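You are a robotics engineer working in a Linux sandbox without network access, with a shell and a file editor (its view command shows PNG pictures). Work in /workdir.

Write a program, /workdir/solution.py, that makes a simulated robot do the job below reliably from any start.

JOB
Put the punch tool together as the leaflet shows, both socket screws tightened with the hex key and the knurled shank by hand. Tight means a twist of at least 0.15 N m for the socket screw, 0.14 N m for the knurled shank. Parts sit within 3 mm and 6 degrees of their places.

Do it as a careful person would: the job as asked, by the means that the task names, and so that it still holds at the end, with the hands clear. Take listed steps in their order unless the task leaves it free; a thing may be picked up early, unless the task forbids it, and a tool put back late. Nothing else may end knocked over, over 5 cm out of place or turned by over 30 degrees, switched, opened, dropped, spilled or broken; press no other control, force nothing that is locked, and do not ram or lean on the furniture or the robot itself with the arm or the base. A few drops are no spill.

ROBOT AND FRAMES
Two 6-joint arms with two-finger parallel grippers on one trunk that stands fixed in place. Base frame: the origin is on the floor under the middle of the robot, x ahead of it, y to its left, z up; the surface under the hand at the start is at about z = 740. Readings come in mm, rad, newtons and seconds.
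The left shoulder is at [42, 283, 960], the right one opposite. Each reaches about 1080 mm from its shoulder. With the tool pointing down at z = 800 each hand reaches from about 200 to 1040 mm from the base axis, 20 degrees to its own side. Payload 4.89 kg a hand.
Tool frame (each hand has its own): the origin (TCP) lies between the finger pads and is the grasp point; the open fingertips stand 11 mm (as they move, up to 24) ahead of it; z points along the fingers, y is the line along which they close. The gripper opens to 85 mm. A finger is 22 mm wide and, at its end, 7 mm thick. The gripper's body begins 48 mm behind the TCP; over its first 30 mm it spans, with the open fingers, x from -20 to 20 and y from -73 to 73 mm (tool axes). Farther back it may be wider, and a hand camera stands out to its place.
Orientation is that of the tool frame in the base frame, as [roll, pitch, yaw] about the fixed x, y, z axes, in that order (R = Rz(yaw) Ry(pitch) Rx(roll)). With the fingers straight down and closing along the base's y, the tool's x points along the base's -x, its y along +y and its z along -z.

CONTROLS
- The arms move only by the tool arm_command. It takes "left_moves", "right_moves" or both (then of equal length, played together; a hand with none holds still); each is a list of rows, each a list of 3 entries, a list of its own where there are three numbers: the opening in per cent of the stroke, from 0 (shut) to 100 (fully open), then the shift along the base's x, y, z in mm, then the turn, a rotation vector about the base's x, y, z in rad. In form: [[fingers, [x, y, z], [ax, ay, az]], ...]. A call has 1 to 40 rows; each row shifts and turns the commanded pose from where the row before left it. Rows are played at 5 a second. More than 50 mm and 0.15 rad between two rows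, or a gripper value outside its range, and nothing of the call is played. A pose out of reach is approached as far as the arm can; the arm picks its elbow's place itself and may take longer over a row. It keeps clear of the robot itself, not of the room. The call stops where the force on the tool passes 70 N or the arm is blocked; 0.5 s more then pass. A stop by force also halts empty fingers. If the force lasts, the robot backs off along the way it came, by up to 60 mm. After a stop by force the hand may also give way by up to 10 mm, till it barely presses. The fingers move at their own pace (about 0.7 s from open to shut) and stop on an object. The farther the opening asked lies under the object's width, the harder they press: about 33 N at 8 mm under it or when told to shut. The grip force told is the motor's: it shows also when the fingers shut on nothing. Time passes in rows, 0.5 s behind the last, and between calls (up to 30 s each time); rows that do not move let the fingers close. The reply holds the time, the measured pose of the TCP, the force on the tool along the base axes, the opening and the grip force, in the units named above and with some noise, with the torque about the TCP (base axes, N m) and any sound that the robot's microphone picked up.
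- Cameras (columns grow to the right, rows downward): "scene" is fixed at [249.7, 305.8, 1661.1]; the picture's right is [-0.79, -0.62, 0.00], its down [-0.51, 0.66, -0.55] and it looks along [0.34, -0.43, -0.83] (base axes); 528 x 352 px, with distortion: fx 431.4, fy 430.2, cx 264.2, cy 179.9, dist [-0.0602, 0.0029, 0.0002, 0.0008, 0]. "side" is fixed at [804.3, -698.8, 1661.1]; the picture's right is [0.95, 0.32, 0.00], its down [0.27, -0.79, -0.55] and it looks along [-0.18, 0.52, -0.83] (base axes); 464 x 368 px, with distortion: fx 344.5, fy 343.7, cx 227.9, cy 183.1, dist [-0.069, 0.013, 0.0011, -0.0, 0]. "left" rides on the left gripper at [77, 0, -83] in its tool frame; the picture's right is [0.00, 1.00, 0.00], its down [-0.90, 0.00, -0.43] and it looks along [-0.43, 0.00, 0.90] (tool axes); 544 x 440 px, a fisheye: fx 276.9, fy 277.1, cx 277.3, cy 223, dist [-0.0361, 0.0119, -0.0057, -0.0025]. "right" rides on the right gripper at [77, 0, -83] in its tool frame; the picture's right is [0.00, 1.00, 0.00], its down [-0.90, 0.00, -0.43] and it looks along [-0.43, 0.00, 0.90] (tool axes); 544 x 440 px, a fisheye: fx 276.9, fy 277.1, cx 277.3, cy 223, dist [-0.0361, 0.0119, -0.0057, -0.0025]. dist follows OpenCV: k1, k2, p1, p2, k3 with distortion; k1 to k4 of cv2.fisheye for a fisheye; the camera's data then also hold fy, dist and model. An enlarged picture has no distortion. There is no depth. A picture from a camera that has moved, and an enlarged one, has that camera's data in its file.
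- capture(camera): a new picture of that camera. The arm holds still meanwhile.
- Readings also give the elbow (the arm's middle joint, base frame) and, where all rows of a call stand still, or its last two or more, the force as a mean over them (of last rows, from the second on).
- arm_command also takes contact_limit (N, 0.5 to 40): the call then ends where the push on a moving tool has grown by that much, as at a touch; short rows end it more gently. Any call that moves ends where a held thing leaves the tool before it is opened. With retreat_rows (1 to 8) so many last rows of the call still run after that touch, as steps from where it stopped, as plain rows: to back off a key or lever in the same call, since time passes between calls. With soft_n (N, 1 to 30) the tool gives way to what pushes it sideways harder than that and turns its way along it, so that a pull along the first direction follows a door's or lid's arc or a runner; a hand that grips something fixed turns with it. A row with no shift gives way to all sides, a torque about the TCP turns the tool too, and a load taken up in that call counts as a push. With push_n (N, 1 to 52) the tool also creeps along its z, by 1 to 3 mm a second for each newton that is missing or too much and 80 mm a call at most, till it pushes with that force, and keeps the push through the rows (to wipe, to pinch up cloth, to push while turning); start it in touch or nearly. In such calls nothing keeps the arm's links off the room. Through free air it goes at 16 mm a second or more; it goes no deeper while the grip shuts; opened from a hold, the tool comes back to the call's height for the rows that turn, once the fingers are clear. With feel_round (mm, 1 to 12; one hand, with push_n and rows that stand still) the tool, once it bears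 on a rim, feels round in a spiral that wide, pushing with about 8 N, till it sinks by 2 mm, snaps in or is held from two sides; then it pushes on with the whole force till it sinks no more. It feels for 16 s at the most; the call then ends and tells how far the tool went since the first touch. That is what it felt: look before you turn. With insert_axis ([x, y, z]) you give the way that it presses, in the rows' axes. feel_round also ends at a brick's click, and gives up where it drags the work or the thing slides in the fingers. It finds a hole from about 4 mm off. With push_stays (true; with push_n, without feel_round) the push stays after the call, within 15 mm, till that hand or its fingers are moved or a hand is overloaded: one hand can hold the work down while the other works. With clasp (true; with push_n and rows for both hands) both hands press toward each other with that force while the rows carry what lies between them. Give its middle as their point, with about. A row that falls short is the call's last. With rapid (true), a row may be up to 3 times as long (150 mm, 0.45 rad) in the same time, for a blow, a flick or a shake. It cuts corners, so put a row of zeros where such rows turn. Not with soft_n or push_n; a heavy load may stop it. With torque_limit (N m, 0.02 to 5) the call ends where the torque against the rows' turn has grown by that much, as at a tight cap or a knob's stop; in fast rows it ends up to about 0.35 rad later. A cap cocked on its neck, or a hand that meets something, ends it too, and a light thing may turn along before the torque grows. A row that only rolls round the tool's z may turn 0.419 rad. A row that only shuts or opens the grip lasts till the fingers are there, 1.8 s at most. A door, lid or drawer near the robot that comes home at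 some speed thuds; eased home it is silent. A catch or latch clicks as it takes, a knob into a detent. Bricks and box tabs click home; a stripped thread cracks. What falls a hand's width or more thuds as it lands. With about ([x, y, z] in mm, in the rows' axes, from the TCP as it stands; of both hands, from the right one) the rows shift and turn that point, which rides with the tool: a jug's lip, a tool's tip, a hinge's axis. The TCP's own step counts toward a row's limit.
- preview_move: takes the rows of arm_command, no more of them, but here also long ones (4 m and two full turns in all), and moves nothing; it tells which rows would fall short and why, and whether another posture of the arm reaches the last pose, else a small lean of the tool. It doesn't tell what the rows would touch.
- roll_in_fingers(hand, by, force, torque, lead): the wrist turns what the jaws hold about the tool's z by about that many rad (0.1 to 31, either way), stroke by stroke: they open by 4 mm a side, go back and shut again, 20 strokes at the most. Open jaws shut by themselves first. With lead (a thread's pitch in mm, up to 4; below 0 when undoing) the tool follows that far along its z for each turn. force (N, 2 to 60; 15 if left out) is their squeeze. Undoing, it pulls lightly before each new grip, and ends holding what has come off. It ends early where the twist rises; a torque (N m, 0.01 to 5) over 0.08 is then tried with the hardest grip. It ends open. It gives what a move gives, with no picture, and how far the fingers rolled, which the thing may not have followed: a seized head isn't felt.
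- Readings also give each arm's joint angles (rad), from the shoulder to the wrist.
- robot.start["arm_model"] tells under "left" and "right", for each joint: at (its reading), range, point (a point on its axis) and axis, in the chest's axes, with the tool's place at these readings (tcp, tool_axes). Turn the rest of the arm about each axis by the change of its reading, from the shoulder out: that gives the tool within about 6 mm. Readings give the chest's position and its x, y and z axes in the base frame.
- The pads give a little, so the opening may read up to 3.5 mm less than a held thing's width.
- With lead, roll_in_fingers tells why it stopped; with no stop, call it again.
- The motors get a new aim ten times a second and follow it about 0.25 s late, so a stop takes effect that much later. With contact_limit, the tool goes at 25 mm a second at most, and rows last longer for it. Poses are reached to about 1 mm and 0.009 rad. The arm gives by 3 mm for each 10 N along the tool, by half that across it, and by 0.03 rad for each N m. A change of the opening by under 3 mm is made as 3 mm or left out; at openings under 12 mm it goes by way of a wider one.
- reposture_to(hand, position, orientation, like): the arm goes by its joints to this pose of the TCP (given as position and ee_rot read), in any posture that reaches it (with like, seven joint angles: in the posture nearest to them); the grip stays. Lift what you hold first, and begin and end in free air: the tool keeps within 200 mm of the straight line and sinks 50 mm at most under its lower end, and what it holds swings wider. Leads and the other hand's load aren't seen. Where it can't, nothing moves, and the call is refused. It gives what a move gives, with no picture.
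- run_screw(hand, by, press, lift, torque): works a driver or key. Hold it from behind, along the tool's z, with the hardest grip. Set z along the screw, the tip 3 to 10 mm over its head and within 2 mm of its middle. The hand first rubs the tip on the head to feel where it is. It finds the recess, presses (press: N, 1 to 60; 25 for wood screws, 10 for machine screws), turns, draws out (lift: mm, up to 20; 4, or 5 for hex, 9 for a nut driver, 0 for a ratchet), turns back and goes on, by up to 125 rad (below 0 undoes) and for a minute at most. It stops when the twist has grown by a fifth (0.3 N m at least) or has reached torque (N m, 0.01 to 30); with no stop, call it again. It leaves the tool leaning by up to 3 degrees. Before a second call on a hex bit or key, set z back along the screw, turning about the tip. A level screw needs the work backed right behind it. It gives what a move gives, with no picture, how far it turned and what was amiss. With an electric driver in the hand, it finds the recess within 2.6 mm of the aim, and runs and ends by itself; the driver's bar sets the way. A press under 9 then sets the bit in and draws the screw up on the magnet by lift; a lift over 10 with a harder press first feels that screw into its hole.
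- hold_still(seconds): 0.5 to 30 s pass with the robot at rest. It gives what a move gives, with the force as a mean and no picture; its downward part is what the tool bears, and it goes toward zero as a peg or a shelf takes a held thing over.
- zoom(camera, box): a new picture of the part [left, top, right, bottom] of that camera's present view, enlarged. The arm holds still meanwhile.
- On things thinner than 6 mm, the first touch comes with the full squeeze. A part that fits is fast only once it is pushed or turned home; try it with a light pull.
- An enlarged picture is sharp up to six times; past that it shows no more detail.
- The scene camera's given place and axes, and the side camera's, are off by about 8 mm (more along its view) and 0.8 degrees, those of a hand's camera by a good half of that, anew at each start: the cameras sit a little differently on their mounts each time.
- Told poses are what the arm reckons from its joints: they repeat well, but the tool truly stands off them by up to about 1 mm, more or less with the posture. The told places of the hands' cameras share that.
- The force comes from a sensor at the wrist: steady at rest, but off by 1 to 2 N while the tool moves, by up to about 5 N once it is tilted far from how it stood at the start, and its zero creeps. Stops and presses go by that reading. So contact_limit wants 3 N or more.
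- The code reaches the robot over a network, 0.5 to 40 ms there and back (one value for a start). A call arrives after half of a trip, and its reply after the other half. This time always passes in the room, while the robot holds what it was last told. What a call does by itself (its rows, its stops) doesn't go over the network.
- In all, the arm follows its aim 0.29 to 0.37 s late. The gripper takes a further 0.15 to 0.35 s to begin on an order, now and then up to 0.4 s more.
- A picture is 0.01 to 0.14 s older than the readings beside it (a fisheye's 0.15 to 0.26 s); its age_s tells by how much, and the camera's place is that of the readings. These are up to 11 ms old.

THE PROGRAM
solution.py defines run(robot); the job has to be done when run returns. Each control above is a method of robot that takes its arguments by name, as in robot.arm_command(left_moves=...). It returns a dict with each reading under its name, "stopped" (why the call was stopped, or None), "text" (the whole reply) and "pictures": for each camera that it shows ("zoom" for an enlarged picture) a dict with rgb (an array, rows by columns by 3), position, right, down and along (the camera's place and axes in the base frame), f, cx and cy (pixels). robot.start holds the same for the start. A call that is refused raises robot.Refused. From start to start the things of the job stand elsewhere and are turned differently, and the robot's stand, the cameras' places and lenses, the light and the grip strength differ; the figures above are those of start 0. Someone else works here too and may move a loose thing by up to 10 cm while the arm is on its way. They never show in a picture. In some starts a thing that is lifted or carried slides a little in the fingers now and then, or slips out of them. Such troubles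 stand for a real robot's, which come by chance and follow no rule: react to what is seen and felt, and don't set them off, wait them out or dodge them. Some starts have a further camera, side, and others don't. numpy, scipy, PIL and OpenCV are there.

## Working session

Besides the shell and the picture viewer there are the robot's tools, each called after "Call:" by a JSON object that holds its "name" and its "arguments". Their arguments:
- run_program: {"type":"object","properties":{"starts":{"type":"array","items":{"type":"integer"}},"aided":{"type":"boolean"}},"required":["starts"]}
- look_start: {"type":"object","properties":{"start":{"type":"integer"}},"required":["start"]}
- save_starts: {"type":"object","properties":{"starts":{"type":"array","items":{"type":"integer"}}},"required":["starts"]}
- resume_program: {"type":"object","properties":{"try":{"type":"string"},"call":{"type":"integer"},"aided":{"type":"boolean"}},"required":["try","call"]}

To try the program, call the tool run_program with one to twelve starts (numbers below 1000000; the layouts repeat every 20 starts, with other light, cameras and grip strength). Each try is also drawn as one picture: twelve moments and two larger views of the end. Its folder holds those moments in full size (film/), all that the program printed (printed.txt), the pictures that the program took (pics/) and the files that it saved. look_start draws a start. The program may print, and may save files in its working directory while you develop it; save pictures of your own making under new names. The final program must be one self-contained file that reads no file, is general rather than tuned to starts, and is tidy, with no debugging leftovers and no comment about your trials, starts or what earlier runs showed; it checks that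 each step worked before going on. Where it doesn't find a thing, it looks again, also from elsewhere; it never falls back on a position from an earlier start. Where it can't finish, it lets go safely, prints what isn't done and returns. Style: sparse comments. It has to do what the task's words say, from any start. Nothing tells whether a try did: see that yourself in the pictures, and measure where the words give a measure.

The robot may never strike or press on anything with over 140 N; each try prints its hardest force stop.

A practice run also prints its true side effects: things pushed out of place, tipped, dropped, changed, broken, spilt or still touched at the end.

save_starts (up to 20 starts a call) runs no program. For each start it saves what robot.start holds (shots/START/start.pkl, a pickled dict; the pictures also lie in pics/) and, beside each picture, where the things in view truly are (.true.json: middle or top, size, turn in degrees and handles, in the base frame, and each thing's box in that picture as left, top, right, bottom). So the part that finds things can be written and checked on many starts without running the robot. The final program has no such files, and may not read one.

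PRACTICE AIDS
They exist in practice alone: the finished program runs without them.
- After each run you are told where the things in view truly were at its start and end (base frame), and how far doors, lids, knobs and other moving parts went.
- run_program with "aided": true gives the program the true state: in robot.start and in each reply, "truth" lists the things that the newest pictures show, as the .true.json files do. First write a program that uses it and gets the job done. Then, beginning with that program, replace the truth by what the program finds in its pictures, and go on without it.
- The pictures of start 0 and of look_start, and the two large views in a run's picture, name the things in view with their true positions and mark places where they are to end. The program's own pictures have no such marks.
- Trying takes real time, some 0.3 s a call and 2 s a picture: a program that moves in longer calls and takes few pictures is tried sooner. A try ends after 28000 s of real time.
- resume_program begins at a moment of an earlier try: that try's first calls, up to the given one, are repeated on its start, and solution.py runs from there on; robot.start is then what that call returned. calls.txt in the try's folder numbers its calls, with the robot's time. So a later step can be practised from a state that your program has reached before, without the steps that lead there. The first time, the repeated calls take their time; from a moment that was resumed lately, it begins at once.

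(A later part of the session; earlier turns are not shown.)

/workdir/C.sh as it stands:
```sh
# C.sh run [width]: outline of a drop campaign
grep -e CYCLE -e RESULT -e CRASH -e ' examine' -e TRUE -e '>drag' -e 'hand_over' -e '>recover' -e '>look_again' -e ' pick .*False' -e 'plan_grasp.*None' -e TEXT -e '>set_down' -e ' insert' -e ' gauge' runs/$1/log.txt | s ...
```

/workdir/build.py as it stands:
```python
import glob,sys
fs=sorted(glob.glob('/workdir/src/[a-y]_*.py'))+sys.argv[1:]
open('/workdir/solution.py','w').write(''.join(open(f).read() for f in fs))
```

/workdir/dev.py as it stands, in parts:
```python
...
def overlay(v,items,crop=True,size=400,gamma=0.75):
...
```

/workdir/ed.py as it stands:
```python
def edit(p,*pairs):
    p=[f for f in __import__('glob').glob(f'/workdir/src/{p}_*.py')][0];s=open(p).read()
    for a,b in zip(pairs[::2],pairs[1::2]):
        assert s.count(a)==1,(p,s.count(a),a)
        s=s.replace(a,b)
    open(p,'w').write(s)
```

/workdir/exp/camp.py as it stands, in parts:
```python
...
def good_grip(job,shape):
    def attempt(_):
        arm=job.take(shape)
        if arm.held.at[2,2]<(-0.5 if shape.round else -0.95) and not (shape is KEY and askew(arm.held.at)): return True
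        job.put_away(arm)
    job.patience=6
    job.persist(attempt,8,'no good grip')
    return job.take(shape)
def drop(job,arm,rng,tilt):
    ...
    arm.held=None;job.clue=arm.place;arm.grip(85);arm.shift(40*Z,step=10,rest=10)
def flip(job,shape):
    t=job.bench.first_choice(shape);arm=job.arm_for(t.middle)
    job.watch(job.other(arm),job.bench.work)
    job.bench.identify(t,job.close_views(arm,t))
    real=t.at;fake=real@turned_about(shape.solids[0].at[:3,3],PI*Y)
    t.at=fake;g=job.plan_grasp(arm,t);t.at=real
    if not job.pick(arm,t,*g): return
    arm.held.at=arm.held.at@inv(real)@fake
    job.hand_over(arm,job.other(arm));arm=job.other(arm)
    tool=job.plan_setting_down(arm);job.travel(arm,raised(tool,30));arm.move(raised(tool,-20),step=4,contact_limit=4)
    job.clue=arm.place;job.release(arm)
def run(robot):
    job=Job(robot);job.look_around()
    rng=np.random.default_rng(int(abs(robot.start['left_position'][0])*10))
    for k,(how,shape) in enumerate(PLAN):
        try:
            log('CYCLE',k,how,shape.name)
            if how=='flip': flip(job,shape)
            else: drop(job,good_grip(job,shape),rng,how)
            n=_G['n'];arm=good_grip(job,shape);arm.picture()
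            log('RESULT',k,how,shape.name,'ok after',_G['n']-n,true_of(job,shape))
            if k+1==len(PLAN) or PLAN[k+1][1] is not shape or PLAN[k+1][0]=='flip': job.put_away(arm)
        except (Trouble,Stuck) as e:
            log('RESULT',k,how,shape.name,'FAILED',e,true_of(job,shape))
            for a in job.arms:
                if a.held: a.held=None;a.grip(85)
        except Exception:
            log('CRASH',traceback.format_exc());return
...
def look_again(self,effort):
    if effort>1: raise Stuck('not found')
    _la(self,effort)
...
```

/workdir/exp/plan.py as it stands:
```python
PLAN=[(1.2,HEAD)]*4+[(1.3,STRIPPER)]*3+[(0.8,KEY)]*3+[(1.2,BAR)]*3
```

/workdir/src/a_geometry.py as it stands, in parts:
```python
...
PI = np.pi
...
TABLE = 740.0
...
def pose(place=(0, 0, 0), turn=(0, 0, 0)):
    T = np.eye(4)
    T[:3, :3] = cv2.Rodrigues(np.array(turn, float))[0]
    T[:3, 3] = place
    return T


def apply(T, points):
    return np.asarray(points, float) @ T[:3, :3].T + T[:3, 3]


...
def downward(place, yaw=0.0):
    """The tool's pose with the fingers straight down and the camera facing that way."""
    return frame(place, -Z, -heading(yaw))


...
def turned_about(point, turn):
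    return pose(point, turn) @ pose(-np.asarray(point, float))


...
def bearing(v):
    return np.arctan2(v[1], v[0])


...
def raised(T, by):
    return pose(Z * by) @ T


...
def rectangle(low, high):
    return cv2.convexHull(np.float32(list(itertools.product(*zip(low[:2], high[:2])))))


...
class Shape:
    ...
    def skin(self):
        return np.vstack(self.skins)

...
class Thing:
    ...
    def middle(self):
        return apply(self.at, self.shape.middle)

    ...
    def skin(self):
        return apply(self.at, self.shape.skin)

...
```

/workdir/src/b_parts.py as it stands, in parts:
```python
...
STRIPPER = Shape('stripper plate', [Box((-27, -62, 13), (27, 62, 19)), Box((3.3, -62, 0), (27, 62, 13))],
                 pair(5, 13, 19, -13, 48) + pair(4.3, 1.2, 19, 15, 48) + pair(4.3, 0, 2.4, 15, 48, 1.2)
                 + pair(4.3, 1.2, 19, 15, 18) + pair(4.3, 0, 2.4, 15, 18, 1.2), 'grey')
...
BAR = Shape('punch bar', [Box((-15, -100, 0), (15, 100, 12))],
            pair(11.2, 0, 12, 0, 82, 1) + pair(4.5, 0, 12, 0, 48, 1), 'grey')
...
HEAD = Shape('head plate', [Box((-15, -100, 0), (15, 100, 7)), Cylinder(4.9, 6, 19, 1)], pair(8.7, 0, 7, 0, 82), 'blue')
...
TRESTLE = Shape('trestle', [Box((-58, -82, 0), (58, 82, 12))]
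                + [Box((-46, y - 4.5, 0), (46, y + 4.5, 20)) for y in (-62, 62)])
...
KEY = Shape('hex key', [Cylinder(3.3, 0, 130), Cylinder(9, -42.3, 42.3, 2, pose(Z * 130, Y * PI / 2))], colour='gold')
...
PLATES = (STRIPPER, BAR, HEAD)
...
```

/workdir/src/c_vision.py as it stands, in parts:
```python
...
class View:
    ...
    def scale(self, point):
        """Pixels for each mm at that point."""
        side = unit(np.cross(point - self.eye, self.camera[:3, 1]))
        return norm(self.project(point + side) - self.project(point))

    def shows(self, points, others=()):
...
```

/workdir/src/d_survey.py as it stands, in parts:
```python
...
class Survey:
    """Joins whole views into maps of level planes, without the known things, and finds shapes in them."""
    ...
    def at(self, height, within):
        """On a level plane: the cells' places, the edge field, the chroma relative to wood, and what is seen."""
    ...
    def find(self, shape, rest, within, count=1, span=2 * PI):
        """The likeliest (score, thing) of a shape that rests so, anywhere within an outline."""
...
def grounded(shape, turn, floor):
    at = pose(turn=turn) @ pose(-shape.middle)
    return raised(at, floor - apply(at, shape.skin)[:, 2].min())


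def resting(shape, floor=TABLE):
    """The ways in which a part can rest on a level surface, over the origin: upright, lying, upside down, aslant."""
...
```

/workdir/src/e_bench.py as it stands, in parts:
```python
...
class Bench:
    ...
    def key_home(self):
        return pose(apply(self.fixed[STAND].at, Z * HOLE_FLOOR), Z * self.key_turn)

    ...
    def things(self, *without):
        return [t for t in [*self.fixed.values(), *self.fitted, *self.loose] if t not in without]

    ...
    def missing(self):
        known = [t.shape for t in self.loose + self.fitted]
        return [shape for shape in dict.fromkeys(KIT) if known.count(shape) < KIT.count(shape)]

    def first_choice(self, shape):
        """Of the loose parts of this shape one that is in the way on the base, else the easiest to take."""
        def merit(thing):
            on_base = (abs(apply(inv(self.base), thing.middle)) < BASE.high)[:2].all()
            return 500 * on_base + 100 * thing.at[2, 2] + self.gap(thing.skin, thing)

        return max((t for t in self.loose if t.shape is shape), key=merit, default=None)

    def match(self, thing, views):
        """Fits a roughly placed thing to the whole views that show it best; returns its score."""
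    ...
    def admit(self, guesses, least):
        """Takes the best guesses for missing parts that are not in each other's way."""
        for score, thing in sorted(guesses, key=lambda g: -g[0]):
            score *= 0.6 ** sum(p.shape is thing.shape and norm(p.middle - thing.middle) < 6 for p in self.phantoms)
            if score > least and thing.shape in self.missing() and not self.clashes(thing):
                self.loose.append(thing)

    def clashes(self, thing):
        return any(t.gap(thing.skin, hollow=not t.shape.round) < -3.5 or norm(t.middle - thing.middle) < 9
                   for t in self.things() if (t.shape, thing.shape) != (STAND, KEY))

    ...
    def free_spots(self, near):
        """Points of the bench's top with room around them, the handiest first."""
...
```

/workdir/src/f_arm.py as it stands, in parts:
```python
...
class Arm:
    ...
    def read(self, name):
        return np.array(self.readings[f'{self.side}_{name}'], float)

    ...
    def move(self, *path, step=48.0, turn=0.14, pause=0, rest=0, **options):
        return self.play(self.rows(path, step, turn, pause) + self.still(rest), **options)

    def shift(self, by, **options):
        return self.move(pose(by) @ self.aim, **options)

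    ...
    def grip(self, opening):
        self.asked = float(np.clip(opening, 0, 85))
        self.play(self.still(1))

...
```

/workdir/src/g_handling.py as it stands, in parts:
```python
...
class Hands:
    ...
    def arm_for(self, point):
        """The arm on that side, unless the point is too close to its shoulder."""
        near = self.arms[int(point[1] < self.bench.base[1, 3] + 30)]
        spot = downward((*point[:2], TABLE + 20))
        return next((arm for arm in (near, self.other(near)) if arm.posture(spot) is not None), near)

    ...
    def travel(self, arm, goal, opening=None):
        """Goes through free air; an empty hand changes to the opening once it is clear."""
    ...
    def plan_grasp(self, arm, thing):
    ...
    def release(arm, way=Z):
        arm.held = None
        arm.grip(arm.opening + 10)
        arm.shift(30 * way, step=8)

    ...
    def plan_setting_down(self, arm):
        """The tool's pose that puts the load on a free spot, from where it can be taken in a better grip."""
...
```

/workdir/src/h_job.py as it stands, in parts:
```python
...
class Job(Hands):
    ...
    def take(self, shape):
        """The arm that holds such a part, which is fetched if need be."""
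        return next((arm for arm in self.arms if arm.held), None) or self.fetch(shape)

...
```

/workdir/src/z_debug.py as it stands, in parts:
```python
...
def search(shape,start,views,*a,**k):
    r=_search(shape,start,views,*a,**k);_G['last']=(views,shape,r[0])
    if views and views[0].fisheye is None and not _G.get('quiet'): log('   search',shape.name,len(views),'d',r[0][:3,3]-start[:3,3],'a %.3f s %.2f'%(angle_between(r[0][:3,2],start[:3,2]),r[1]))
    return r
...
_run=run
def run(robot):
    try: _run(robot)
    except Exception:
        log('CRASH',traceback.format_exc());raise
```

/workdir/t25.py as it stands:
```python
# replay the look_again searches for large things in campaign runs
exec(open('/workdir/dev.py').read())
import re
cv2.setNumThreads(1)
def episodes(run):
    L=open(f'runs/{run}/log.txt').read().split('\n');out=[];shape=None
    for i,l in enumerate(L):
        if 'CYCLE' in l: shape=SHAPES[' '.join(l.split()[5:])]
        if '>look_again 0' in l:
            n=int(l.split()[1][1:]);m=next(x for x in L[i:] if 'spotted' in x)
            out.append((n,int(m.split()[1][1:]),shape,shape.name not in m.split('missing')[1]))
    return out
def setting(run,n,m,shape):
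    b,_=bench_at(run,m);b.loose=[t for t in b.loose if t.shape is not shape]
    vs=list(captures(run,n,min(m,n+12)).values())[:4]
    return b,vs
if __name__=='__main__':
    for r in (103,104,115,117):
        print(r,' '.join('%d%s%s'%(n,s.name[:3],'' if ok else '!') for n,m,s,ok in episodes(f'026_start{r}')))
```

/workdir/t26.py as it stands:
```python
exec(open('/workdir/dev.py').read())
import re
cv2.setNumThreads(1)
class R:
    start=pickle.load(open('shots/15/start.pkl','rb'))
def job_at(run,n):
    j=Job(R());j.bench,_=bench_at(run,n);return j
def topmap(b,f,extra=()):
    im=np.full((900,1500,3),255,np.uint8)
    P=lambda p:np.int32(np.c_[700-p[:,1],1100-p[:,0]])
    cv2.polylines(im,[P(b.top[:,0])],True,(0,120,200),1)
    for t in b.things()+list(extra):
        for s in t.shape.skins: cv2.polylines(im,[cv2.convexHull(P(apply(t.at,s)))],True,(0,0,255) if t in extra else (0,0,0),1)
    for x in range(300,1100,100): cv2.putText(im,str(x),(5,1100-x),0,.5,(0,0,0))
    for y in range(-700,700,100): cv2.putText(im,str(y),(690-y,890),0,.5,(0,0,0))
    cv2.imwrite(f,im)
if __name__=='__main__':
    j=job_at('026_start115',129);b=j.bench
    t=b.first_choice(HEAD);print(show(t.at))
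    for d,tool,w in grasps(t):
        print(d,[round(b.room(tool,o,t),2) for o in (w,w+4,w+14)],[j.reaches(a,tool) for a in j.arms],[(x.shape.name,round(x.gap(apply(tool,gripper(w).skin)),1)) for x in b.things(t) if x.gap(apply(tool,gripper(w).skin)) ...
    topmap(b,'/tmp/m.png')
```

```bash
cd /workdir && cat > /tmp/e.py <<'EOF'
from ed import edit
edit('e','''    def match(self, thing, views):
        """Fits a roughly placed thing to the whole views that show it best; returns its score."""
''','''    def match(self, thing, views, leaning=False):
        """Fits a roughly placed thing to the whole views that show it best; returns its score."""
''','''        if thing.lying:
            thing.at, score = search(*thing, views, [2.5, 2.5, 4, 0.15, 0.15, 0.01], others, thing.axes, 0.6)
''','''        if leaning or thing.lying:
            spread = [7, 7, 7, 0.2, 0.2, 0.08] if leaning else [2.5, 2.5, 4, 0.15, 0.15, 0.01]
            thing.at, score = search(*thing, views, spread, others, thing.axes, 0.6)
''','''    def spot_large(self, survey, within):
''','''    def leaning(self, survey, shape, within):
        """Guesses for a large part that rests on other things."""
        for floor, way in itertools.product((TABLE + 5, TABLE + 25), (1,) if shape is KEY else (0, 2)):
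            for _, thing in survey.find(shape, resting(shape, floor)[way], within, 2):
                self.match(thing, survey.views, leaning=True)
                yield self.match(thing, survey.views, leaning=True), thing

    def spot_large(self, survey, within):
''','''            self.admit(guesses, least)

    def in_rack''','''            self.admit(guesses, least)
        self.admit([g for shape in self.missing() if not shape.round for g in self.leaning(survey, shape, within)], 0.4)

    def in_rack''')
edit('b','BAR: (Y * PI / 2,)','BAR: (Y * PI / 2, Y * PI)')
EOF
PYTHONPATH=. python3 /tmp/e.py; cat > t27.py <<'EOF'
exec(open('/workdir/t26.py').read().split("if __name__")[0])
exec(open('/workdir/t25.py').read().split("if __name__")[0].split('\n',2)[2])
ims=[]
for r,n,m,s in ((103,61,69,HEAD),(103,98,106,HEAD),(104,652,661,STRIPPER),(104,1405,1413,BAR),(115,624,632,KEY),(117,537,545,KEY),(117,601,609,KEY),(117,445,453,STRIPPER)):
    b,vs=setting(f'026_start{r}',n,m,s)
    p=np.mean([v.eye for v in vs],0);within=cv2.intersectConvexConvex(b.top,rectangle(p-220,p+220))[1]
    t0=time.time();gs=sorted(b.leaning(Survey(vs,3),s,within),key=lambda g:-g[0])
    print(r,n,s.name,'%.1fs'%(time.time()-t0))
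    for sc,t in gs[:4]: print('    %.2f'%sc,t.middle.round(),t.at[:3,2].round(2),b.clashes(t))
    t=gs[0][1];v=max(vs,key=lambda v:v.shows(t.dots).mean()*v.scale(t.middle));ims.append(overlay(v,[tuple(t)],size=380))
cv2.imwrite('/tmp/m.png',np.vstack([np.hstack(ims[:4]),np.hstack(ims[4:])]))
EOF
python3 t27.py
```

```text
103 61 head plate 25.1s
    0.74 [ 739. -394.  765.] [-0.14 -0.02 -0.99] False
    0.74 [ 739. -394.  765.] [-0.14 -0.02 -0.99] False
    0.69 [ 741. -394.  777.] [0.18 0.02 0.98] False
    0.69 [ 741. -394.  777.] [0.18 0.01 0.98] False
103 98 head plate 22.6s
    0.32 [246.  49. 730.] [ 0.1  -0.   -0.99] False
    0.31 [246. 126. 730.] [ 0.1  -0.01 -0.99] False
    0.27 [245. 242. 743.] [-0.08 -0.01  1.  ] False
    0.27 [245. 122. 740.] [-0.09 -0.    1.  ] False
104 652 stripper plate 26.5s
    0.54 [506. 123. 765.] [ 0.69 -0.22 -0.69] False
    0.54 [506. 123. 765.] [ 0.69 -0.23 -0.69] False
    0.30 [506. 123. 761.] [-0.14  0.02  0.99] True
    0.29 [506. 123. 760.] [-0.15  0.    0.99] True
104 1405 punch bar 26.7s
    0.63 [ 581. -350.  745.] [ 0.1 -0.   1. ] True
    0.63 [ 581. -350.  745.] [-0.1  0.  -1. ] True
    0.63 [ 581. -350.  745.] [ 0.1 -0.   1. ] True
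    0.63 [ 581. -350.  745.] [-0.1  0.  -1. ] True
115 624 hex key 10.5s
    0.55 [700. 182. 744.] [-0.01  1.    0.04] False
    0.55 [700. 182. 744.] [-0.01  1.    0.04] False
    0.36 [698. 302. 739.] [ 0.01 -0.99  0.13] False
    0.36 [698. 302. 739.] [ 0.01 -0.99  0.13] False
117 537 hex key 11.7s
    0.67 [677. 250. 788.] [-0.04  0.75 -0.66] False
    0.41 [679. 236. 761.] [-0.04  0.97 -0.24] True
    0.39 [673. 352. 767.] [ 0.06 -0.94 -0.34] False
    0.37 [673. 355. 750.] [ 0.05 -1.   -0.06] False
117 601 hex key 11.2s
    0.63 [677. 249. 788.] [-0.04  0.75 -0.66] False
    0.46 [679. 236. 760.] [-0.04  0.97 -0.24] True
    0.37 [673. 352. 766.] [ 0.06 -0.94 -0.33] False
    0.37 [673. 351. 767.] [ 0.06 -0.94 -0.34] False
117 445 stripper plate 21.1s
    0.60 [409. 297. 749.] [ 0.02 -0.   -1.  ] False
    0.60 [409. 297. 749.] [ 0.02 -0.   -1.  ] False
    0.46 [408. 298. 747.] [ 0.01 -0.02  1.  ] False
    0.41 [411. 296. 742.] [-0.2   0.09  0.97] False
```

View /tmp/m.png

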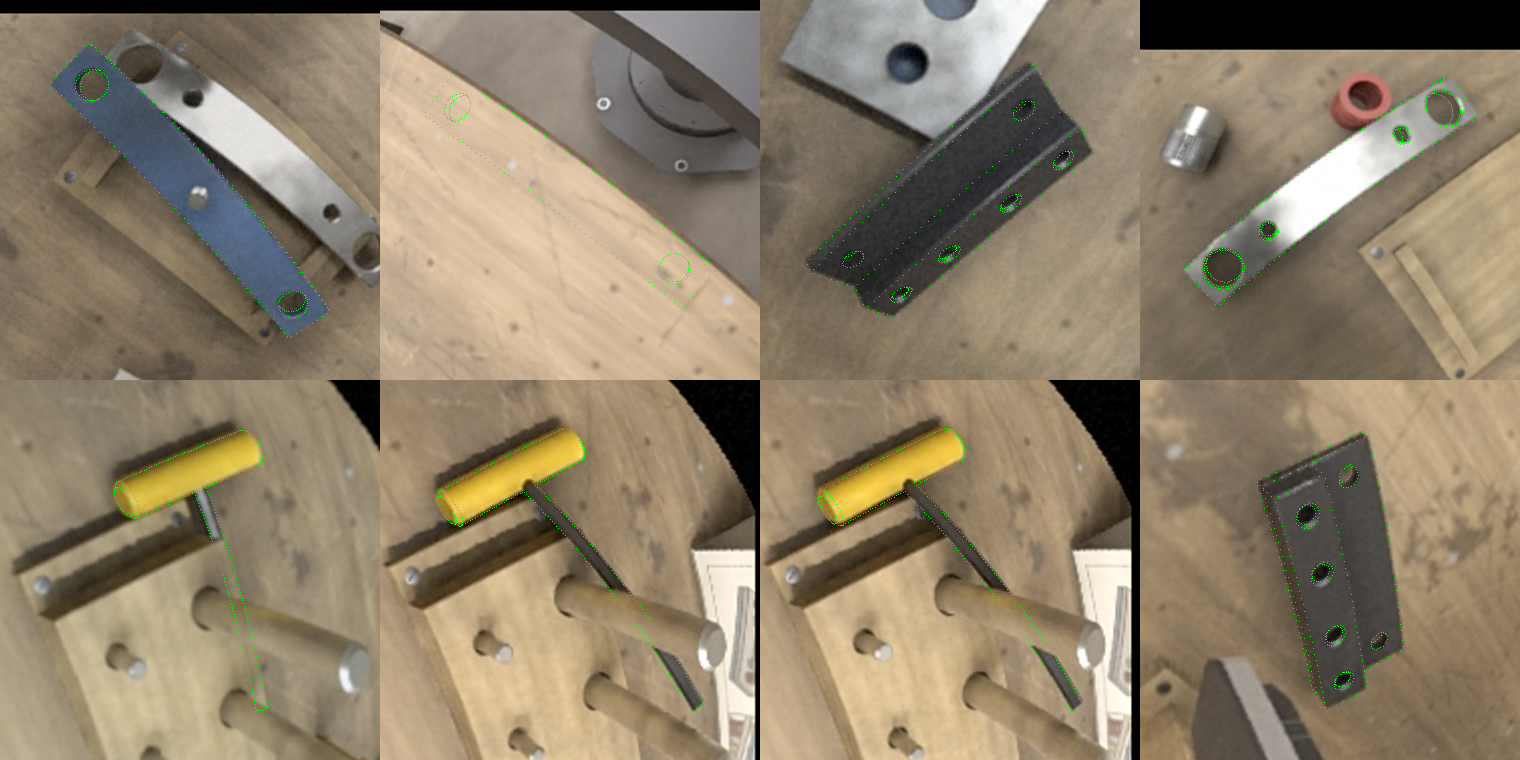

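```bash
cd /workdir && cat > /tmp/e.py <<'EOF'
from ed import edit
edit('e','''        for floor, way in itertools.product((TABLE + 5, TABLE + 25), (1,) if shape is KEY else (0, 2)):
''','''        for floor, way in itertools.product((TABLE + 5, TABLE + 25), {KEY: [1], STRIPPER: [0, 2]}.get(shape, [0])):
''')
edit('b','BAR: (Y * PI / 2, Y * PI)','BAR: (Y * PI / 2,)')
s=open('exp/camp.py').read()
s=s.replace("def flip(job,shape):","def flip(job,shape,roll=0):")
s=s.replace("tool=job.plan_setting_down(arm);job.travel(arm,raised(tool,30))","tool=job.plan_setting_down(arm);P=tool@arm.held.at;tool=turned_about(P[:3,3],roll*P[:3,1])@tool;job.travel(arm,raised(tool,40))")
s=s.replace("def run(robot):",'''def edge(job,shape):
    flip(job,shape,0.5);job.bench.loose=[t for t in job.bench.loose if t.shape is not shape]
    arm=job.take(shape);spot=next(job.bench.free_spots(arm.place))
    tool=downward(spot+Z*arm.held.skin[:,2].max(),0.5);job.travel(arm,raised(tool,25));arm.move(raised(tool,-10),step=4,contact_limit=4)
    job.clue=arm.place;job.release(arm)
def lean(job,shape,rng):
    arm=good_grip(job,shape);b=job.bench
    p=apply(b.base,(-48,rng.uniform(-60,60),0)) if shape in (STRIPPER,KEY) else apply(b.fixed[TRESTLE].at,(rng.uniform(-70,-40),rng.uniform(-60,60),0))
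    job.travel(arm,downward(p+Z*(65+arm.held.skin[:,2].max()),bearing(-arm.tool[:3,0])+rng.uniform(-.5,.5)))
    arm.held=None;job.clue=arm.place;arm.grip(85);arm.shift(40*Z,step=10,rest=10)
def run(robot):''')
s=s.replace("            else: drop(","            elif how=='aslant': flip(job,shape,0.5)\n            elif how=='edge': edge(job,shape)\n            elif how=='lean': lean(job,shape,rng)\n            else: drop(")
s=s.replace("PLAN[k+1][0]=='flip'","PLAN[k+1][0] in ('flip','aslant','edge')").replace("effort>1: raise","effort>2: raise")
open('exp/camp.py','w').write(s)
EOF
PYTHONPATH=. python3 /tmp/e.py; echo "PLAN=[('aslant',HEAD),('edge',HEAD),('lean',HEAD),('lean',BAR),('lean',STRIPPER),('lean',KEY)]" > exp/plan.py; python3 build.py src/z_debug.py exp/camp.py exp/plan.py; cat > /tmp/a.py <<'EOF'
exec(open('/workdir/t26.py').read().split("if __name__")[0])
j=job_at('026_start115',46);b=j.bench
for shape,turn in ((HEAD,2.27),(HEAD,-2.27),(HEAD,PI/2),(BAR,PI/2),(STRIPPER,PI/2),(STRIPPER,-2.3),(STRIPPER,2.3)):
  for yaw in (0,1.5):
    t=Thing(shape,pose((400,-250,0),Z*yaw)@grounded(shape,Y*turn,TABLE));arm=j.arm_for(t.middle)
    g=j.plan_grasp(arm,t)
    if g is None: print(shape.name,turn,yaw,None);continue
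    arm.held=Thing(shape,inv(g[0])@t.at);arm.readings[arm.side+'_opening']=g[1]
    T=j.plan_setting_down(arm);print(shape.name,round(turn,1),yaw,arm.side,g[0][:3,2],g[1:],'->',T[:3,3].round(),T[:3,2],(T@arm.held.at)[:3,2]);arm.held=None
EOF
python3 /tmp/a.py
```

```text
head plate 2.3 0 right [-0.64  0.   -0.77] (np.float64(7.0), 14) -> [ 522. -650.  775.] [-0.18  0.67 -0.72] [-0.19  0.69  0.7 ]
head plate 2.3 1.5 right [-0.05 -0.64 -0.77] (np.float64(7.0), 14) -> [ 533. -643.  775.] [-0.49  0.49 -0.72] [-0.51  0.51  0.7 ]
head plate -2.27 0 None
head plate -2.3 1.5 right [ 0.05  0.64 -0.77] (np.float64(7.0), 14) -> [ 522. -650.  775.] [-0.18  0.67 -0.72] [-0.19  0.69  0.7 ]
head plate 1.6 0 right [ 0.  0. -1.] (np.float64(7.0), 14) -> [ 522. -650.  775.] [-0.18  0.67 -0.72] [-0.19  0.69  0.7 ]
head plate 1.6 1.5 right [ 0.  0. -1.] (np.float64(7.0), 14) -> [ 533. -643.  775.] [-0.49  0.49 -0.72] [-0.51  0.51  0.7 ]
punch bar 1.6 0 right [ 0.  0. -1.] (np.float64(12.0), 14) -> [ 521. -646.  777.] [-0.18  0.67 -0.72] [-0.19  0.69  0.7 ]
punch bar 1.6 1.5 right [ 0.  0. -1.] (np.float64(12.0), 14) -> [ 530. -640.  777.] [-0.49  0.49 -0.72] [-0.51  0.51  0.7 ]
stripper plate 1.6 0 right [ 0.  0. -1.] (np.float64(6.0), 14) -> [ 521. -649.  801.] [-0.18  0.67 -0.72] [-0.19  0.69  0.7 ]
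stripper plate 1.6 1.5 right [ 0.  0. -1.] (np.float64(6.0), 14) -> [ 533. -643.  801.] [-0.49  0.49 -0.72] [-0.51  0.51  0.7 ]
stripper plate -2.3 0 None
stripper plate -2.3 1.5 right [ 0.05  0.66 -0.75] (np.float64(19.0), 14) -> [ 523. -654.  787.] [-0.18  0.67 -0.72] [-0.19  0.69  0.7 ]
stripper plate 2.3 0 right [-0.67  0.   -0.75] (np.float64(6.0), 14) -> [ 521. -649.  801.] [-0.18  0.67 -0.72] [-0.19  0.69  0.7 ]
stripper plate 2.3 1.5 right [-0.05 -0.66 -0.75] (np.float64(6.0), 14) -> [ 533. -643.  801.] [-0.49  0.49 -0.72] [-0.51  0.51  0.7 ]
```

Call:
{"name": "run_program", "arguments": {"starts": [109,110,107], "aided": true}}

```text
start 109: the program ran to its end; ended at 1163 s after 481 calls; force stops 0; side effects: none; picture: runs/027_start109/film.png
truly, at the start (base frame, mm): stripper plate middle [446.0, 93.0, 749.0], turned -164.0 degrees; punch bar middle [698.0, -380.0, 766.0], turned -90.0 degrees; head plate middle [752.0, -382.0, 769.0], turned -86.0 degrees; guide pillar middle [715.0, 240.0, 809.0], turned -90.0 degrees; dowel pin middle [665.0, 240.0, 773.0], turned -90.0 degrees; die button middle [745.0, -153.0, 752.0], turned 127.0 degrees; die spring middle [563.0, -335.0, 760.0], turned 144.0 degrees; guide bush middle [534.0, -264.0, 752.0], turned -158.0 degrees; round punch middle [756.0, 161.0, 765.0], turned 114.0 degrees; guide pillar middle [715.0, 190.0, 809.0], turned -90.0 degrees; dowel pin middle [665.0, 190.0, 773.0], turned -90.0 degrees; die button middle [774.0, -34.0, 752.0], turned -95.0 degrees; die spring middle [818.0, -178.0, 760.0], turned 134.0 degrees; guide bush middle [483.0, -482.0, 752.0], turned 16.0 degrees; round punch middle [795.0, 8.0, 765.0], turned 143.0 degrees; socket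 screw middle [665.0, 140.0, 771.0], turned -90.0 degrees
truly, at the end (base frame, mm): stripper plate middle [458.0, -75.0, 749.0], turned 165.0 degrees; punch bar middle [494.0, -385.0, 746.0], turned -45.0 degrees; head plate middle [505.0, -594.0, 749.0], turned 45.0 degrees; guide pillar middle [715.0, 240.0, 809.0], turned -90.0 degrees; dowel pin middle [665.0, 240.0, 773.0], turned -90.0 degrees; die button middle [745.0, -153.0, 752.0], turned 127.0 degrees; die spring middle [563.0, -335.0, 760.0], turned 144.0 degrees; guide bush middle [534.0, -264.0, 752.0], turned -158.0 degrees; round punch middle [756.0, 161.0, 765.0], turned 114.0 degrees; guide pillar middle [715.0, 190.0, 809.0], turned -90.0 degrees; dowel pin middle [665.0, 190.0, 773.0], turned -90.0 degrees; die button middle [774.0, -34.0, 752.0], turned -95.0 degrees; die spring middle [818.0, -178.0, 760.0], turned 134.0 degrees; guide bush middle [483.0, -482.0, 752.0], turned 16.0 degrees; round punch middle [795.0, 8.0, 765.0], turned 143.0 degrees; socket screw middle [665.0, 140.0, 771.0], turned -90.0 degrees

start 110: the program ran to its end; ended at 172 s after 67 calls; force stops 0; side effects: none; picture: runs/027_start110/film.png
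truly, at the start (base frame, mm): stripper plate middle [665.0, 360.0, 749.0], turned 133.0 degrees; punch bar middle [648.0, -380.0, 766.0], turned -90.0 degrees; head plate middle [712.0, -380.0, 769.0], turned -90.0 degrees; guide pillar middle [665.0, 240.0, 809.0], turned -90.0 degrees; dowel pin middle [615.0, 240.0, 773.0], turned -90.0 degrees; die button middle [663.0, -155.0, 752.0], turned -58.0 degrees; die spring middle [759.0, -166.0, 760.0], turned -47.0 degrees; guide bush middle [532.0, -311.0, 752.0], turned 107.0 degrees; round punch middle [702.0, 136.0, 765.0], turned 92.0 degrees; guide pillar middle [665.0, 190.0, 809.0], turned -90.0 degrees; dowel pin middle [615.0, 190.0, 773.0], turned -90.0 degrees; die button middle [576.0, -246.0, 752.0], turned 29.0 degrees; die spring middle [644.0, -76.0, 760.0], turned 80.0 degrees; guide bush middle [680.0, -217.0, 752.0], turned 56.0 degrees; round punch middle [716.0, -11.0, 765.0], turned 131.0 degrees; socket screw middle [615.0, 140.0, 771.0], turned -90.0 degrees
truly, at the end (base frame, mm): stripper plate middle [665.0, 360.0, 749.0], turned 133.0 degrees; punch bar middle [648.0, -380.0, 766.0], turned -90.0 degrees; head plate middle [494.0, -14.0, 750.0], turned 88.0 degrees; guide pillar middle [665.0, 240.0, 809.0], turned -90.0 degrees; dowel pin middle [615.0, 240.0, 773.0], turned -90.0 degrees; die button middle [663.0, -155.0, 752.0], turned -58.0 degrees; die spring middle [759.0, -166.0, 760.0], turned -47.0 degrees; guide bush middle [532.0, -311.0, 752.0], turned 107.0 degrees; round punch middle [702.0, 136.0, 765.0], turned 92.0 degrees; guide pillar middle [665.0, 190.0, 809.0], turned -90.0 degrees; dowel pin middle [615.0, 190.0, 773.0], turned -90.0 degrees; die button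 middle [576.0, -246.0, 752.0], turned 29.0 degrees; die spring middle [644.0, -76.0, 760.0], turned 80.0 degrees; guide bush middle [680.0, -217.0, 752.0], turned 56.0 degrees; round punch middle [716.0, -11.0, 765.0], turned 131.0 degrees; socket screw middle [615.0, 140.0, 771.0], turned -90.0 degrees

start 107: the program ran to its end; ended at 1829 s after 738 calls; force stops 0; side effects: none; picture: runs/027_start107/film.png
truly, at the start (base frame, mm): stripper plate middle [458.0, 190.0, 749.0], turned 162.0 degrees; punch bar middle [708.0, -333.0, 766.0], turned -89.0 degrees; head plate middle [762.0, -330.0, 769.0], turned -90.0 degrees; guide pillar middle [715.0, 290.0, 809.0], turned -90.0 degrees; dowel pin middle [665.0, 290.0, 773.0], turned -90.0 degrees; die button middle [435.0, -244.0, 752.0], turned 62.0 degrees; die spring middle [786.0, -128.0, 760.0], turned 32.0 degrees; guide bush middle [908.0, -326.0, 752.0], turned 8.0 degrees; round punch middle [788.0, 208.0, 765.0], turned 161.0 degrees; guide pillar middle [715.0, 240.0, 809.0], turned -90.0 degrees; dowel pin middle [665.0, 240.0, 773.0], turned -90.0 degrees; die button middle [693.0, -461.0, 752.0], turned 157.0 degrees; die spring middle [739.0, -469.0, 760.0], turned 52.0 degrees; guide bush middle [507.0, -398.0, 752.0], turned -2.0 degrees; round punch middle [809.0, 170.0, 765.0], turned 67.0 degrees; socket screw middle [623.0, 212.0, 745.0], turned 177.0 degrees
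truly, at the end (base frame, mm): stripper plate middle [461.0, 205.0, 749.0], turned 165.0 degrees; punch bar middle [504.0, -523.0, 746.0], turned -135.0 degrees; head plate middle [458.0, 5.0, 749.0], turned 104.0 degrees; guide pillar middle [715.0, 290.0, 809.0], turned -90.0 degrees; dowel pin middle [665.0, 290.0, 773.0], turned -90.0 degrees; die button middle [435.0, -244.0, 752.0], turned 62.0 degrees; die spring middle [786.0, -128.0, 760.0], turned 32.0 degrees; guide bush middle [908.0, -326.0, 752.0], turned 8.0 degrees; round punch middle [788.0, 208.0, 765.0], turned 161.0 degrees; guide pillar middle [715.0, 240.0, 809.0], turned -90.0 degrees; dowel pin middle [665.0, 240.0, 773.0], turned -90.0 degrees; die button middle [693.0, -461.0, 752.0], turned 157.0 degrees; die spring middle [739.0, -469.0, 760.0], turned 52.0 degrees; guide bush middle [507.0, -398.0, 752.0], turned -2.0 degrees; round punch middle [809.0, 170.0, 765.0], turned 67.0 degrees; socket screw middle [623.0, 212.0, 745.0], turned 177.0 degrees
Trying again: the head plate slipped out of the fingers.
Trying again: the hex key slipped out of the fingers.
Trying again: the hex key slipped out of the fingers.
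```

```bash
cd /workdir; grep -A14 CRASH runs/027_start110/log.txt | tail -8; sh C.sh 027_start109 105 | grep -v -e look_again -e TRUE; echo; sh C.sh 027_start107 105 | grep -v -e 'look_again 0'
```

```text
  File "solution.py", line 2126, in edge
    flip(job,shape,0.5);job.bench.loose=[t for t in job.bench.loose if t.shape is not shape]
    ~~~~^^^^^^^^^^^^^^^
  File "solution.py", line 2115, in flip
    t=job.bench.first_choice(shape);arm=job.arm_for(t.middle)
                                                    ^^^^^^^^
AttributeError: 'NoneType' object has no attribute 'middle'

#46 CYCLE 0 aslant head
#51 examine <head [752.5 -383.5 760.5] z[-0.016 -0.002 1.]> 0.65
#58 >hand_over right left
#67 hand_over = None
#87 examine <head [443.9 -31.2 755.9] z[0.483 -0.517 -0.707]> 0.65
#93 >set_down left
#104 examine <head [451.9 -130.5 740.2] z[0.007 -0.015 1.]> 0.69
#111 RESULT 0 aslant head ok after 40 [([451.0, -129.0, 775.0], -135.0, 0)]
#111 >set_down right
#115 CYCLE 1 edge head
#121 examine <head [455.9 -134.7 740.2] z[0.002 -0.008 1.]> 0.69
#128 >hand_over right left
#137 hand_over = None
#157 examine <head [465.9 -53.6 755.9] z[-0.501 0.486 -0.716]> 0.65
#181 examine <head [458.9 -49.3 754.7] z[-0.481 0.877 -0.009]> 0.56
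#187 >set_down left
#198 examine <head [453.5 -137.2 740.2] z[-0.015 -0.006 1.]> 0.65
#205 RESULT 1 edge head ok after 38 [([452.0, -136.0, 774.0], 105.0, 0)]
#205 CYCLE 2 lean head
#220 examine <head [640.5 -411.3 740.5] z[-0.02 -0.006 1.]> 0.65
#220 plan_grasp right <head [640.5 -411.3 740.5] z[-0.02 -0.006 1.]> = None
#220 >drag right <head [640.5 -411.3 740.5] z[-0.02 -0.006 1.]>
#239 examine <head [615.3 -403.8 740.3] z[-0.007 -0.005 1.]> 0.69
#246 RESULT 2 lean head ok after 38 [([615.0, -403.0, 774.0], 101.0, 0)]
#246 >set_down right
#250 CYCLE 3 lean bar
#256 examine <bar [698.2 -381.8 760.3] z[-0.013 -0.002 1.]> 0.55
#277 examine <bar [646.4 -427.6 747.] z[-0.092 -0.016 0.996]> 0.51
#277 plan_grasp right <bar [646.4 -427.6 747.] z[-0.092 -0.016 0.996]> = None
#277 >drag right <bar [646.4 -427.6 747.] z[-0.092 -0.016 0.996]>
#296 examine <bar [633.9 -425.5 748.6] z[0.083 -0.02 0.996]> 0.34
#301 pick right <bar [633.9 -425.5 748.6] z[0.083 -0.02 0.996]> [636. -426. 773.3] z[-0.083 0.02 -0.996] 
#315 examine <bar [619. -335.4 740.1] z[0.007 -0.001 1.]> 0.56
#322 RESULT 3 lean bar ok after 57 [([618.0, -334.0, 771.0], -97.0, 0)]
#322 >set_down right
#326 CYCLE 4 lean stripper
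#333 examine <stripper [447.1 91.4 739.] z[0. -0.01 1.]> 0.57
#356 examine <stripper [513.4 -69.7 738.] z[-0.384 0.103 0.918]> 0.53
#356 plan_grasp left <stripper [513.4 -69.7 738.] z[-0.384 0.103 0.918]> = None
#356 >drag left <stripper [513.4 -69.7 738.] z[-0.384 0.103 0.918]>
#375 examine <stripper [490.4 -70.6 739.6] z[0.01 -0.003 1.]> 0.59
#382 RESULT 4 lean stripper ok after 40 [([491.0, -70.0, 775.0], -106.0, 0)]
#382 >set_down left
#386 CYCLE 5 lean key
#392 examine <key [570.6 289. 753.6] z[-0.019 0.01 1.]> 0.64
#439 examine <key [807.3 -252.6 742.5] z[-0.286 0.957 0.052]> 0.60
#450 gauge <key [58.7 2.6 90.8] z[-0.696 -0.016 -0.718]>
#459 insert right [570.5 288.7 753.8] z[0. 0. 1.] 42.00 = 2.26
#466 examine <key [569.3 289. 753.6] z[0.066 -0.001 0.998]> 0.67
#473 RESULT 5 lean key ok after 72 []
#477 gauge <key [-3.7 0.4 129.2] z[0.022 -0.016 -1.]>
#481 insert left [570.6 288.8 753.5] z[0. 0. 1.] 42.00 = 0.70

#46 CYCLE 0 aslant head
#51 examine <head [762.4 -330.7 760.6] z[-0.032 -0.002 0.999]> 0.63
#51 TRUE [762.1 -330.8 770.1] [([762.0, -330.0, 769.0], -90.0, 0)]
#57 >hand_over right left
#66 hand_over = None
#88 examine <head [464.1 22.2 756.3] z[-0.508 -0.497 -0.703]> 0.57
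#88 TRUE [459.3 17.5 749.6] [([459.0, 18.0, 750.0], -46.0, 135)]
#94 >set_down left
#104 examine <head [450.6 8.1 740.9] z[0.009 -0.017 1.]> 0.68
#104 TRUE [450.7 8. 750.4] [([451.0, 9.0, 749.0], 45.0, 0)]
#111 RESULT 0 aslant head ok after 40 [([451.0, 7.0, 774.0], 45.0, 0)]
#111 >set_down left
#115 CYCLE 1 edge head
#121 examine <head [456.9 2.3 740.6] z[-0.017 -0.008 1.]> 0.64
#121 TRUE [456.7 2.2 750.1] [([456.0, 3.0, 749.0], -75.0, 0)]
#128 >hand_over left right
#136 hand_over = None
#156 examine <head [471.5 -39.1 755.9] z[-0.477 0.51 -0.716]> 0.67
#156 TRUE [467. -34.3 749.1] [([467.0, -34.0, 750.0], -137.0, 135)]
#182 examine <head [456.5 -27.5 754.7] z[-0.479 0.878 -0.004]> 0.54
#182 TRUE [452. -19.1 754.7] [([452.0, -19.0, 755.0], -151.0, 90)]
#188 >set_down right
#189 >recover the head slipped out of the fingers
#206 examine <head [462.1 -17. 756.2] z[0.469 0.526 -0.71]> 0.72
#206 TRUE [466.6 -12. 749.4] [([466.0, -12.0, 750.0], 139.0, 135)]
#213 >set_down left
#223 examine <head [451.6 2. 740.5] z[-0.03 -0.012 0.999]> 0.66
#223 TRUE [451.3 1.8 750.] [([451.0, 2.0, 749.0], 105.0, 0)]
#230 RESULT 1 edge head ok after 63 [([451.0, 3.0, 775.0], 105.0, 0)]
#230 CYCLE 2 lean head
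#230 RESULT 2 lean head FAILED the left arm finds no way to [661. -354. 830.] [([451.0, 3.0, 775.0], 105.
#231 CYCLE 3 lean bar
#236 examine <bar [708.8 -332.9 760.] z[-0.023 -0.003 1.]> 0.57
#236 TRUE [708.6 -332.9 766.] [([708.0, -333.0, 766.0], -89.0, 0)]
#283 examine <bar [655.4 -363.6 750.6] z[-0.09 -0.074 0.993]> 0.60
#283 TRUE [654.8 -364. 756.5] [([654.0, -364.0, 757.0], -115.0, 6)]
#290 RESULT 3 lean bar ok after 44 [([653.0, -363.0, 781.0], -115.0, 6)]
#290 >set_down right
#294 CYCLE 4 lean stripper
#301 examine <stripper [458.4 189.7 739.3] z[-0.005 -0.009 1.]> 0.51
#301 TRUE [458.3 189.6 748.8] [([458.0, 190.0, 749.0], 162.0, 0)]
#308 RESULT 4 lean stripper FAILED the stripper slipped out of the fingers [([461.0, 205.0, 749.0], 165.0
#308 CYCLE 5 lean key
#314 examine <key [570.5 340.4 753.4] z[-0.018 0.009 1.]> 0.62
#314 TRUE [569.2 341. 822.9] []
#337 examine <key [549.7 -81.7 742.8] z[-0.182 -0.982 0.042]> 0.63
#337 TRUE [537.1 -149.9 745.8] []
#343 insert right [570.5 340.1 753.5] z[0. 0. 1.] 42.00 = None
#343 >set_down right
#353 examine <key [532.2 -284.4 740.] z[0.029 0.003 1.]> 0.04
#353 TRUE [534.2 -284.2 809.4] []
#365 examine <key [726.8 -90.2 738.9] z[-0.586 -0.807 0.073]> 0.35
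#365 TRUE [686. -146.3 744.] []
#370 pick right <key [726.8 -90.2 738.9] z[-0.586 -0.807 0.073]> [663.4 -177.4 769.5] z[0.391 0.538 -0.74
#404 >look_again 1
#436 >look_again 2
#473 examine <key [574.3 -300. 742.7] z[0.588 0.807 0.05]> 0.63
#473 TRUE [615.2 -243.9 746.2] []
#473 plan_grasp right <key [574.3 -300. 742.7] z[0.588 0.807 0.05]> = None
#473 >drag right <key [574.3 -300. 742.7] z[0.588 0.807 0.05]>
#492 examine <key [551.4 -293.2 742.] z[0.57 0.82 0.051]> 0.63
#492 TRUE [591. -236.2 745.5] []
#499 insert right [570.5 340.1 753.5] z[0. 0. 1.] 42.00 = None
#499 >set_down right
#509 examine <key [545.1 -277. 740.] z[-0.005 0.014 1.]> 0.05
#509 TRUE [544.7 -276. 809.5] []
#521 examine <key [562.7 -300.1 742.7] z[0.015 0.999 0.044]> 0.64
#521 TRUE [563.7 -230.6 745.8] []
#528 insert right [570.5 340.1 753.5] z[0. 0. 1.] 42.00 = None
#528 >set_down right
#529 TEXT heard: thud
#529 >recover the key slipped out of the fingers
#544 examine <key [550.4 -323.9 742.6] z[0.08 0.996 0.048]> 0.62
#544 TRUE [555.9 -254.7 746.] []
#550 insert right [570.5 340.1 753.5] z[0. 0. 1.] 42.00 = None
#550 >set_down right
#560 examine <key [544.7 -276.2 739.9] z[-0.006 0.002 1.]> 0.04
#560 TRUE [544.3 -276. 809.4] []
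#572 examine <key [562.5 -290.4 742.3] z[0.611 0.79 0.053]> 0.64
#572 TRUE [605. -235.5 746.] []
#578 insert right [570.5 340.1 753.5] z[0. 0. 1.] 42.00 = None
#578 >set_down right
#588 examine <key [496.1 -323.5 742.7] z[0.705 0.708 0.047]> 0.63
#588 TRUE [545.1 -274.3 745.9] []
#594 insert right [570.5 340.1 753.5] z[0. 0. 1.] 42.00 = None
#594 >set_down right
#595 >recover the key slipped out of the fingers
#610 examine <key [505.4 -256.6 742.6] z[0.782 0.599 0.169]> 0.69
#610 TRUE [559.8 -214.9 754.3] []
#616 insert right [570.5 340.1 753.5] z[0. 0. 1.] 42.00 = None
#616 >set_down right
#626 examine <key [536.8 -273.8 740.] z[0.077 -0.019 0.997]> 0.07
#626 TRUE [542.2 -275.1 809.3] []
#658 >look_again 1
#690 >look_again 2
#727 examine <key [534. -274.1 742.1] z[0.987 -0.038 0.157]> 0.68
#727 TRUE [602.5 -276.7 753.] []
#734 insert right [570.5 340.1 753.5] z[0. 0. 1.] 42.00 = None
#734 >set_down right
#738 RESULT 5 lean key FAILED no good grip []
```

```bash
cd /workdir && cat > /tmp/e.py <<'EOF'
from ed import edit
edit('g','''        shape, hold = arm.held
        rests = resting(shape, 0)[:2]
        if shape in PLATES:
''','''        (shape, hold), near = arm.held, arm.place
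        rests = resting(shape, 0)[:2]
        if shape is KEY:
            rests, near = rests[1:], (self.bench.work + self.bench.key_home[:3, 3]) / 2
        elif shape in PLATES:
''','list(self.bench.free_spots(arm.place))','list(self.bench.free_spots(near))')
EOF
PYTHONPATH=. python3 /tmp/e.py; cat > /tmp/a.py <<'EOF'
exec(open('/workdir/t26.py').read().split("if __name__")[0])
for n in (337,521):
    j=job_at('027_start107',n);b=j.bench
    t=b.first_choice(KEY);arm=j.arm_for(t.middle)
    g=j.plan_grasp(arm,t)
    arm.held=Thing(KEY,inv(g[0])@t.at);arm.readings[arm.side+'_opening']=g[1];b.loose.remove(t)
    T=j.plan_setting_down(arm);k=Thing(KEY,T@arm.held.at);print(arm.side,g[0][:3,2],g[1:],'->',T[:3,3].round(),T[:3,2],k.middle,k.at[:3,2],j.arm_for(k.middle).side)
EOF
python3 /tmp/a.py; cp -r src src_bak_028; python3 build.py src/z_debug.py
```

```text
right [ 0.12  0.67 -0.74] (6.6, 14) -> [543. 175. 771.] [-0.66  0.18 -0.73] [505.   185.   746.48] [ 0.96 -0.26  0.05] left
right [-0.01 -0.68 -0.73] (6.6, 14) -> [425. 307. 771.] [ 0.18  0.66 -0.73] [435.   345.   746.48] [-0.26 -0.96  0.05] left
```

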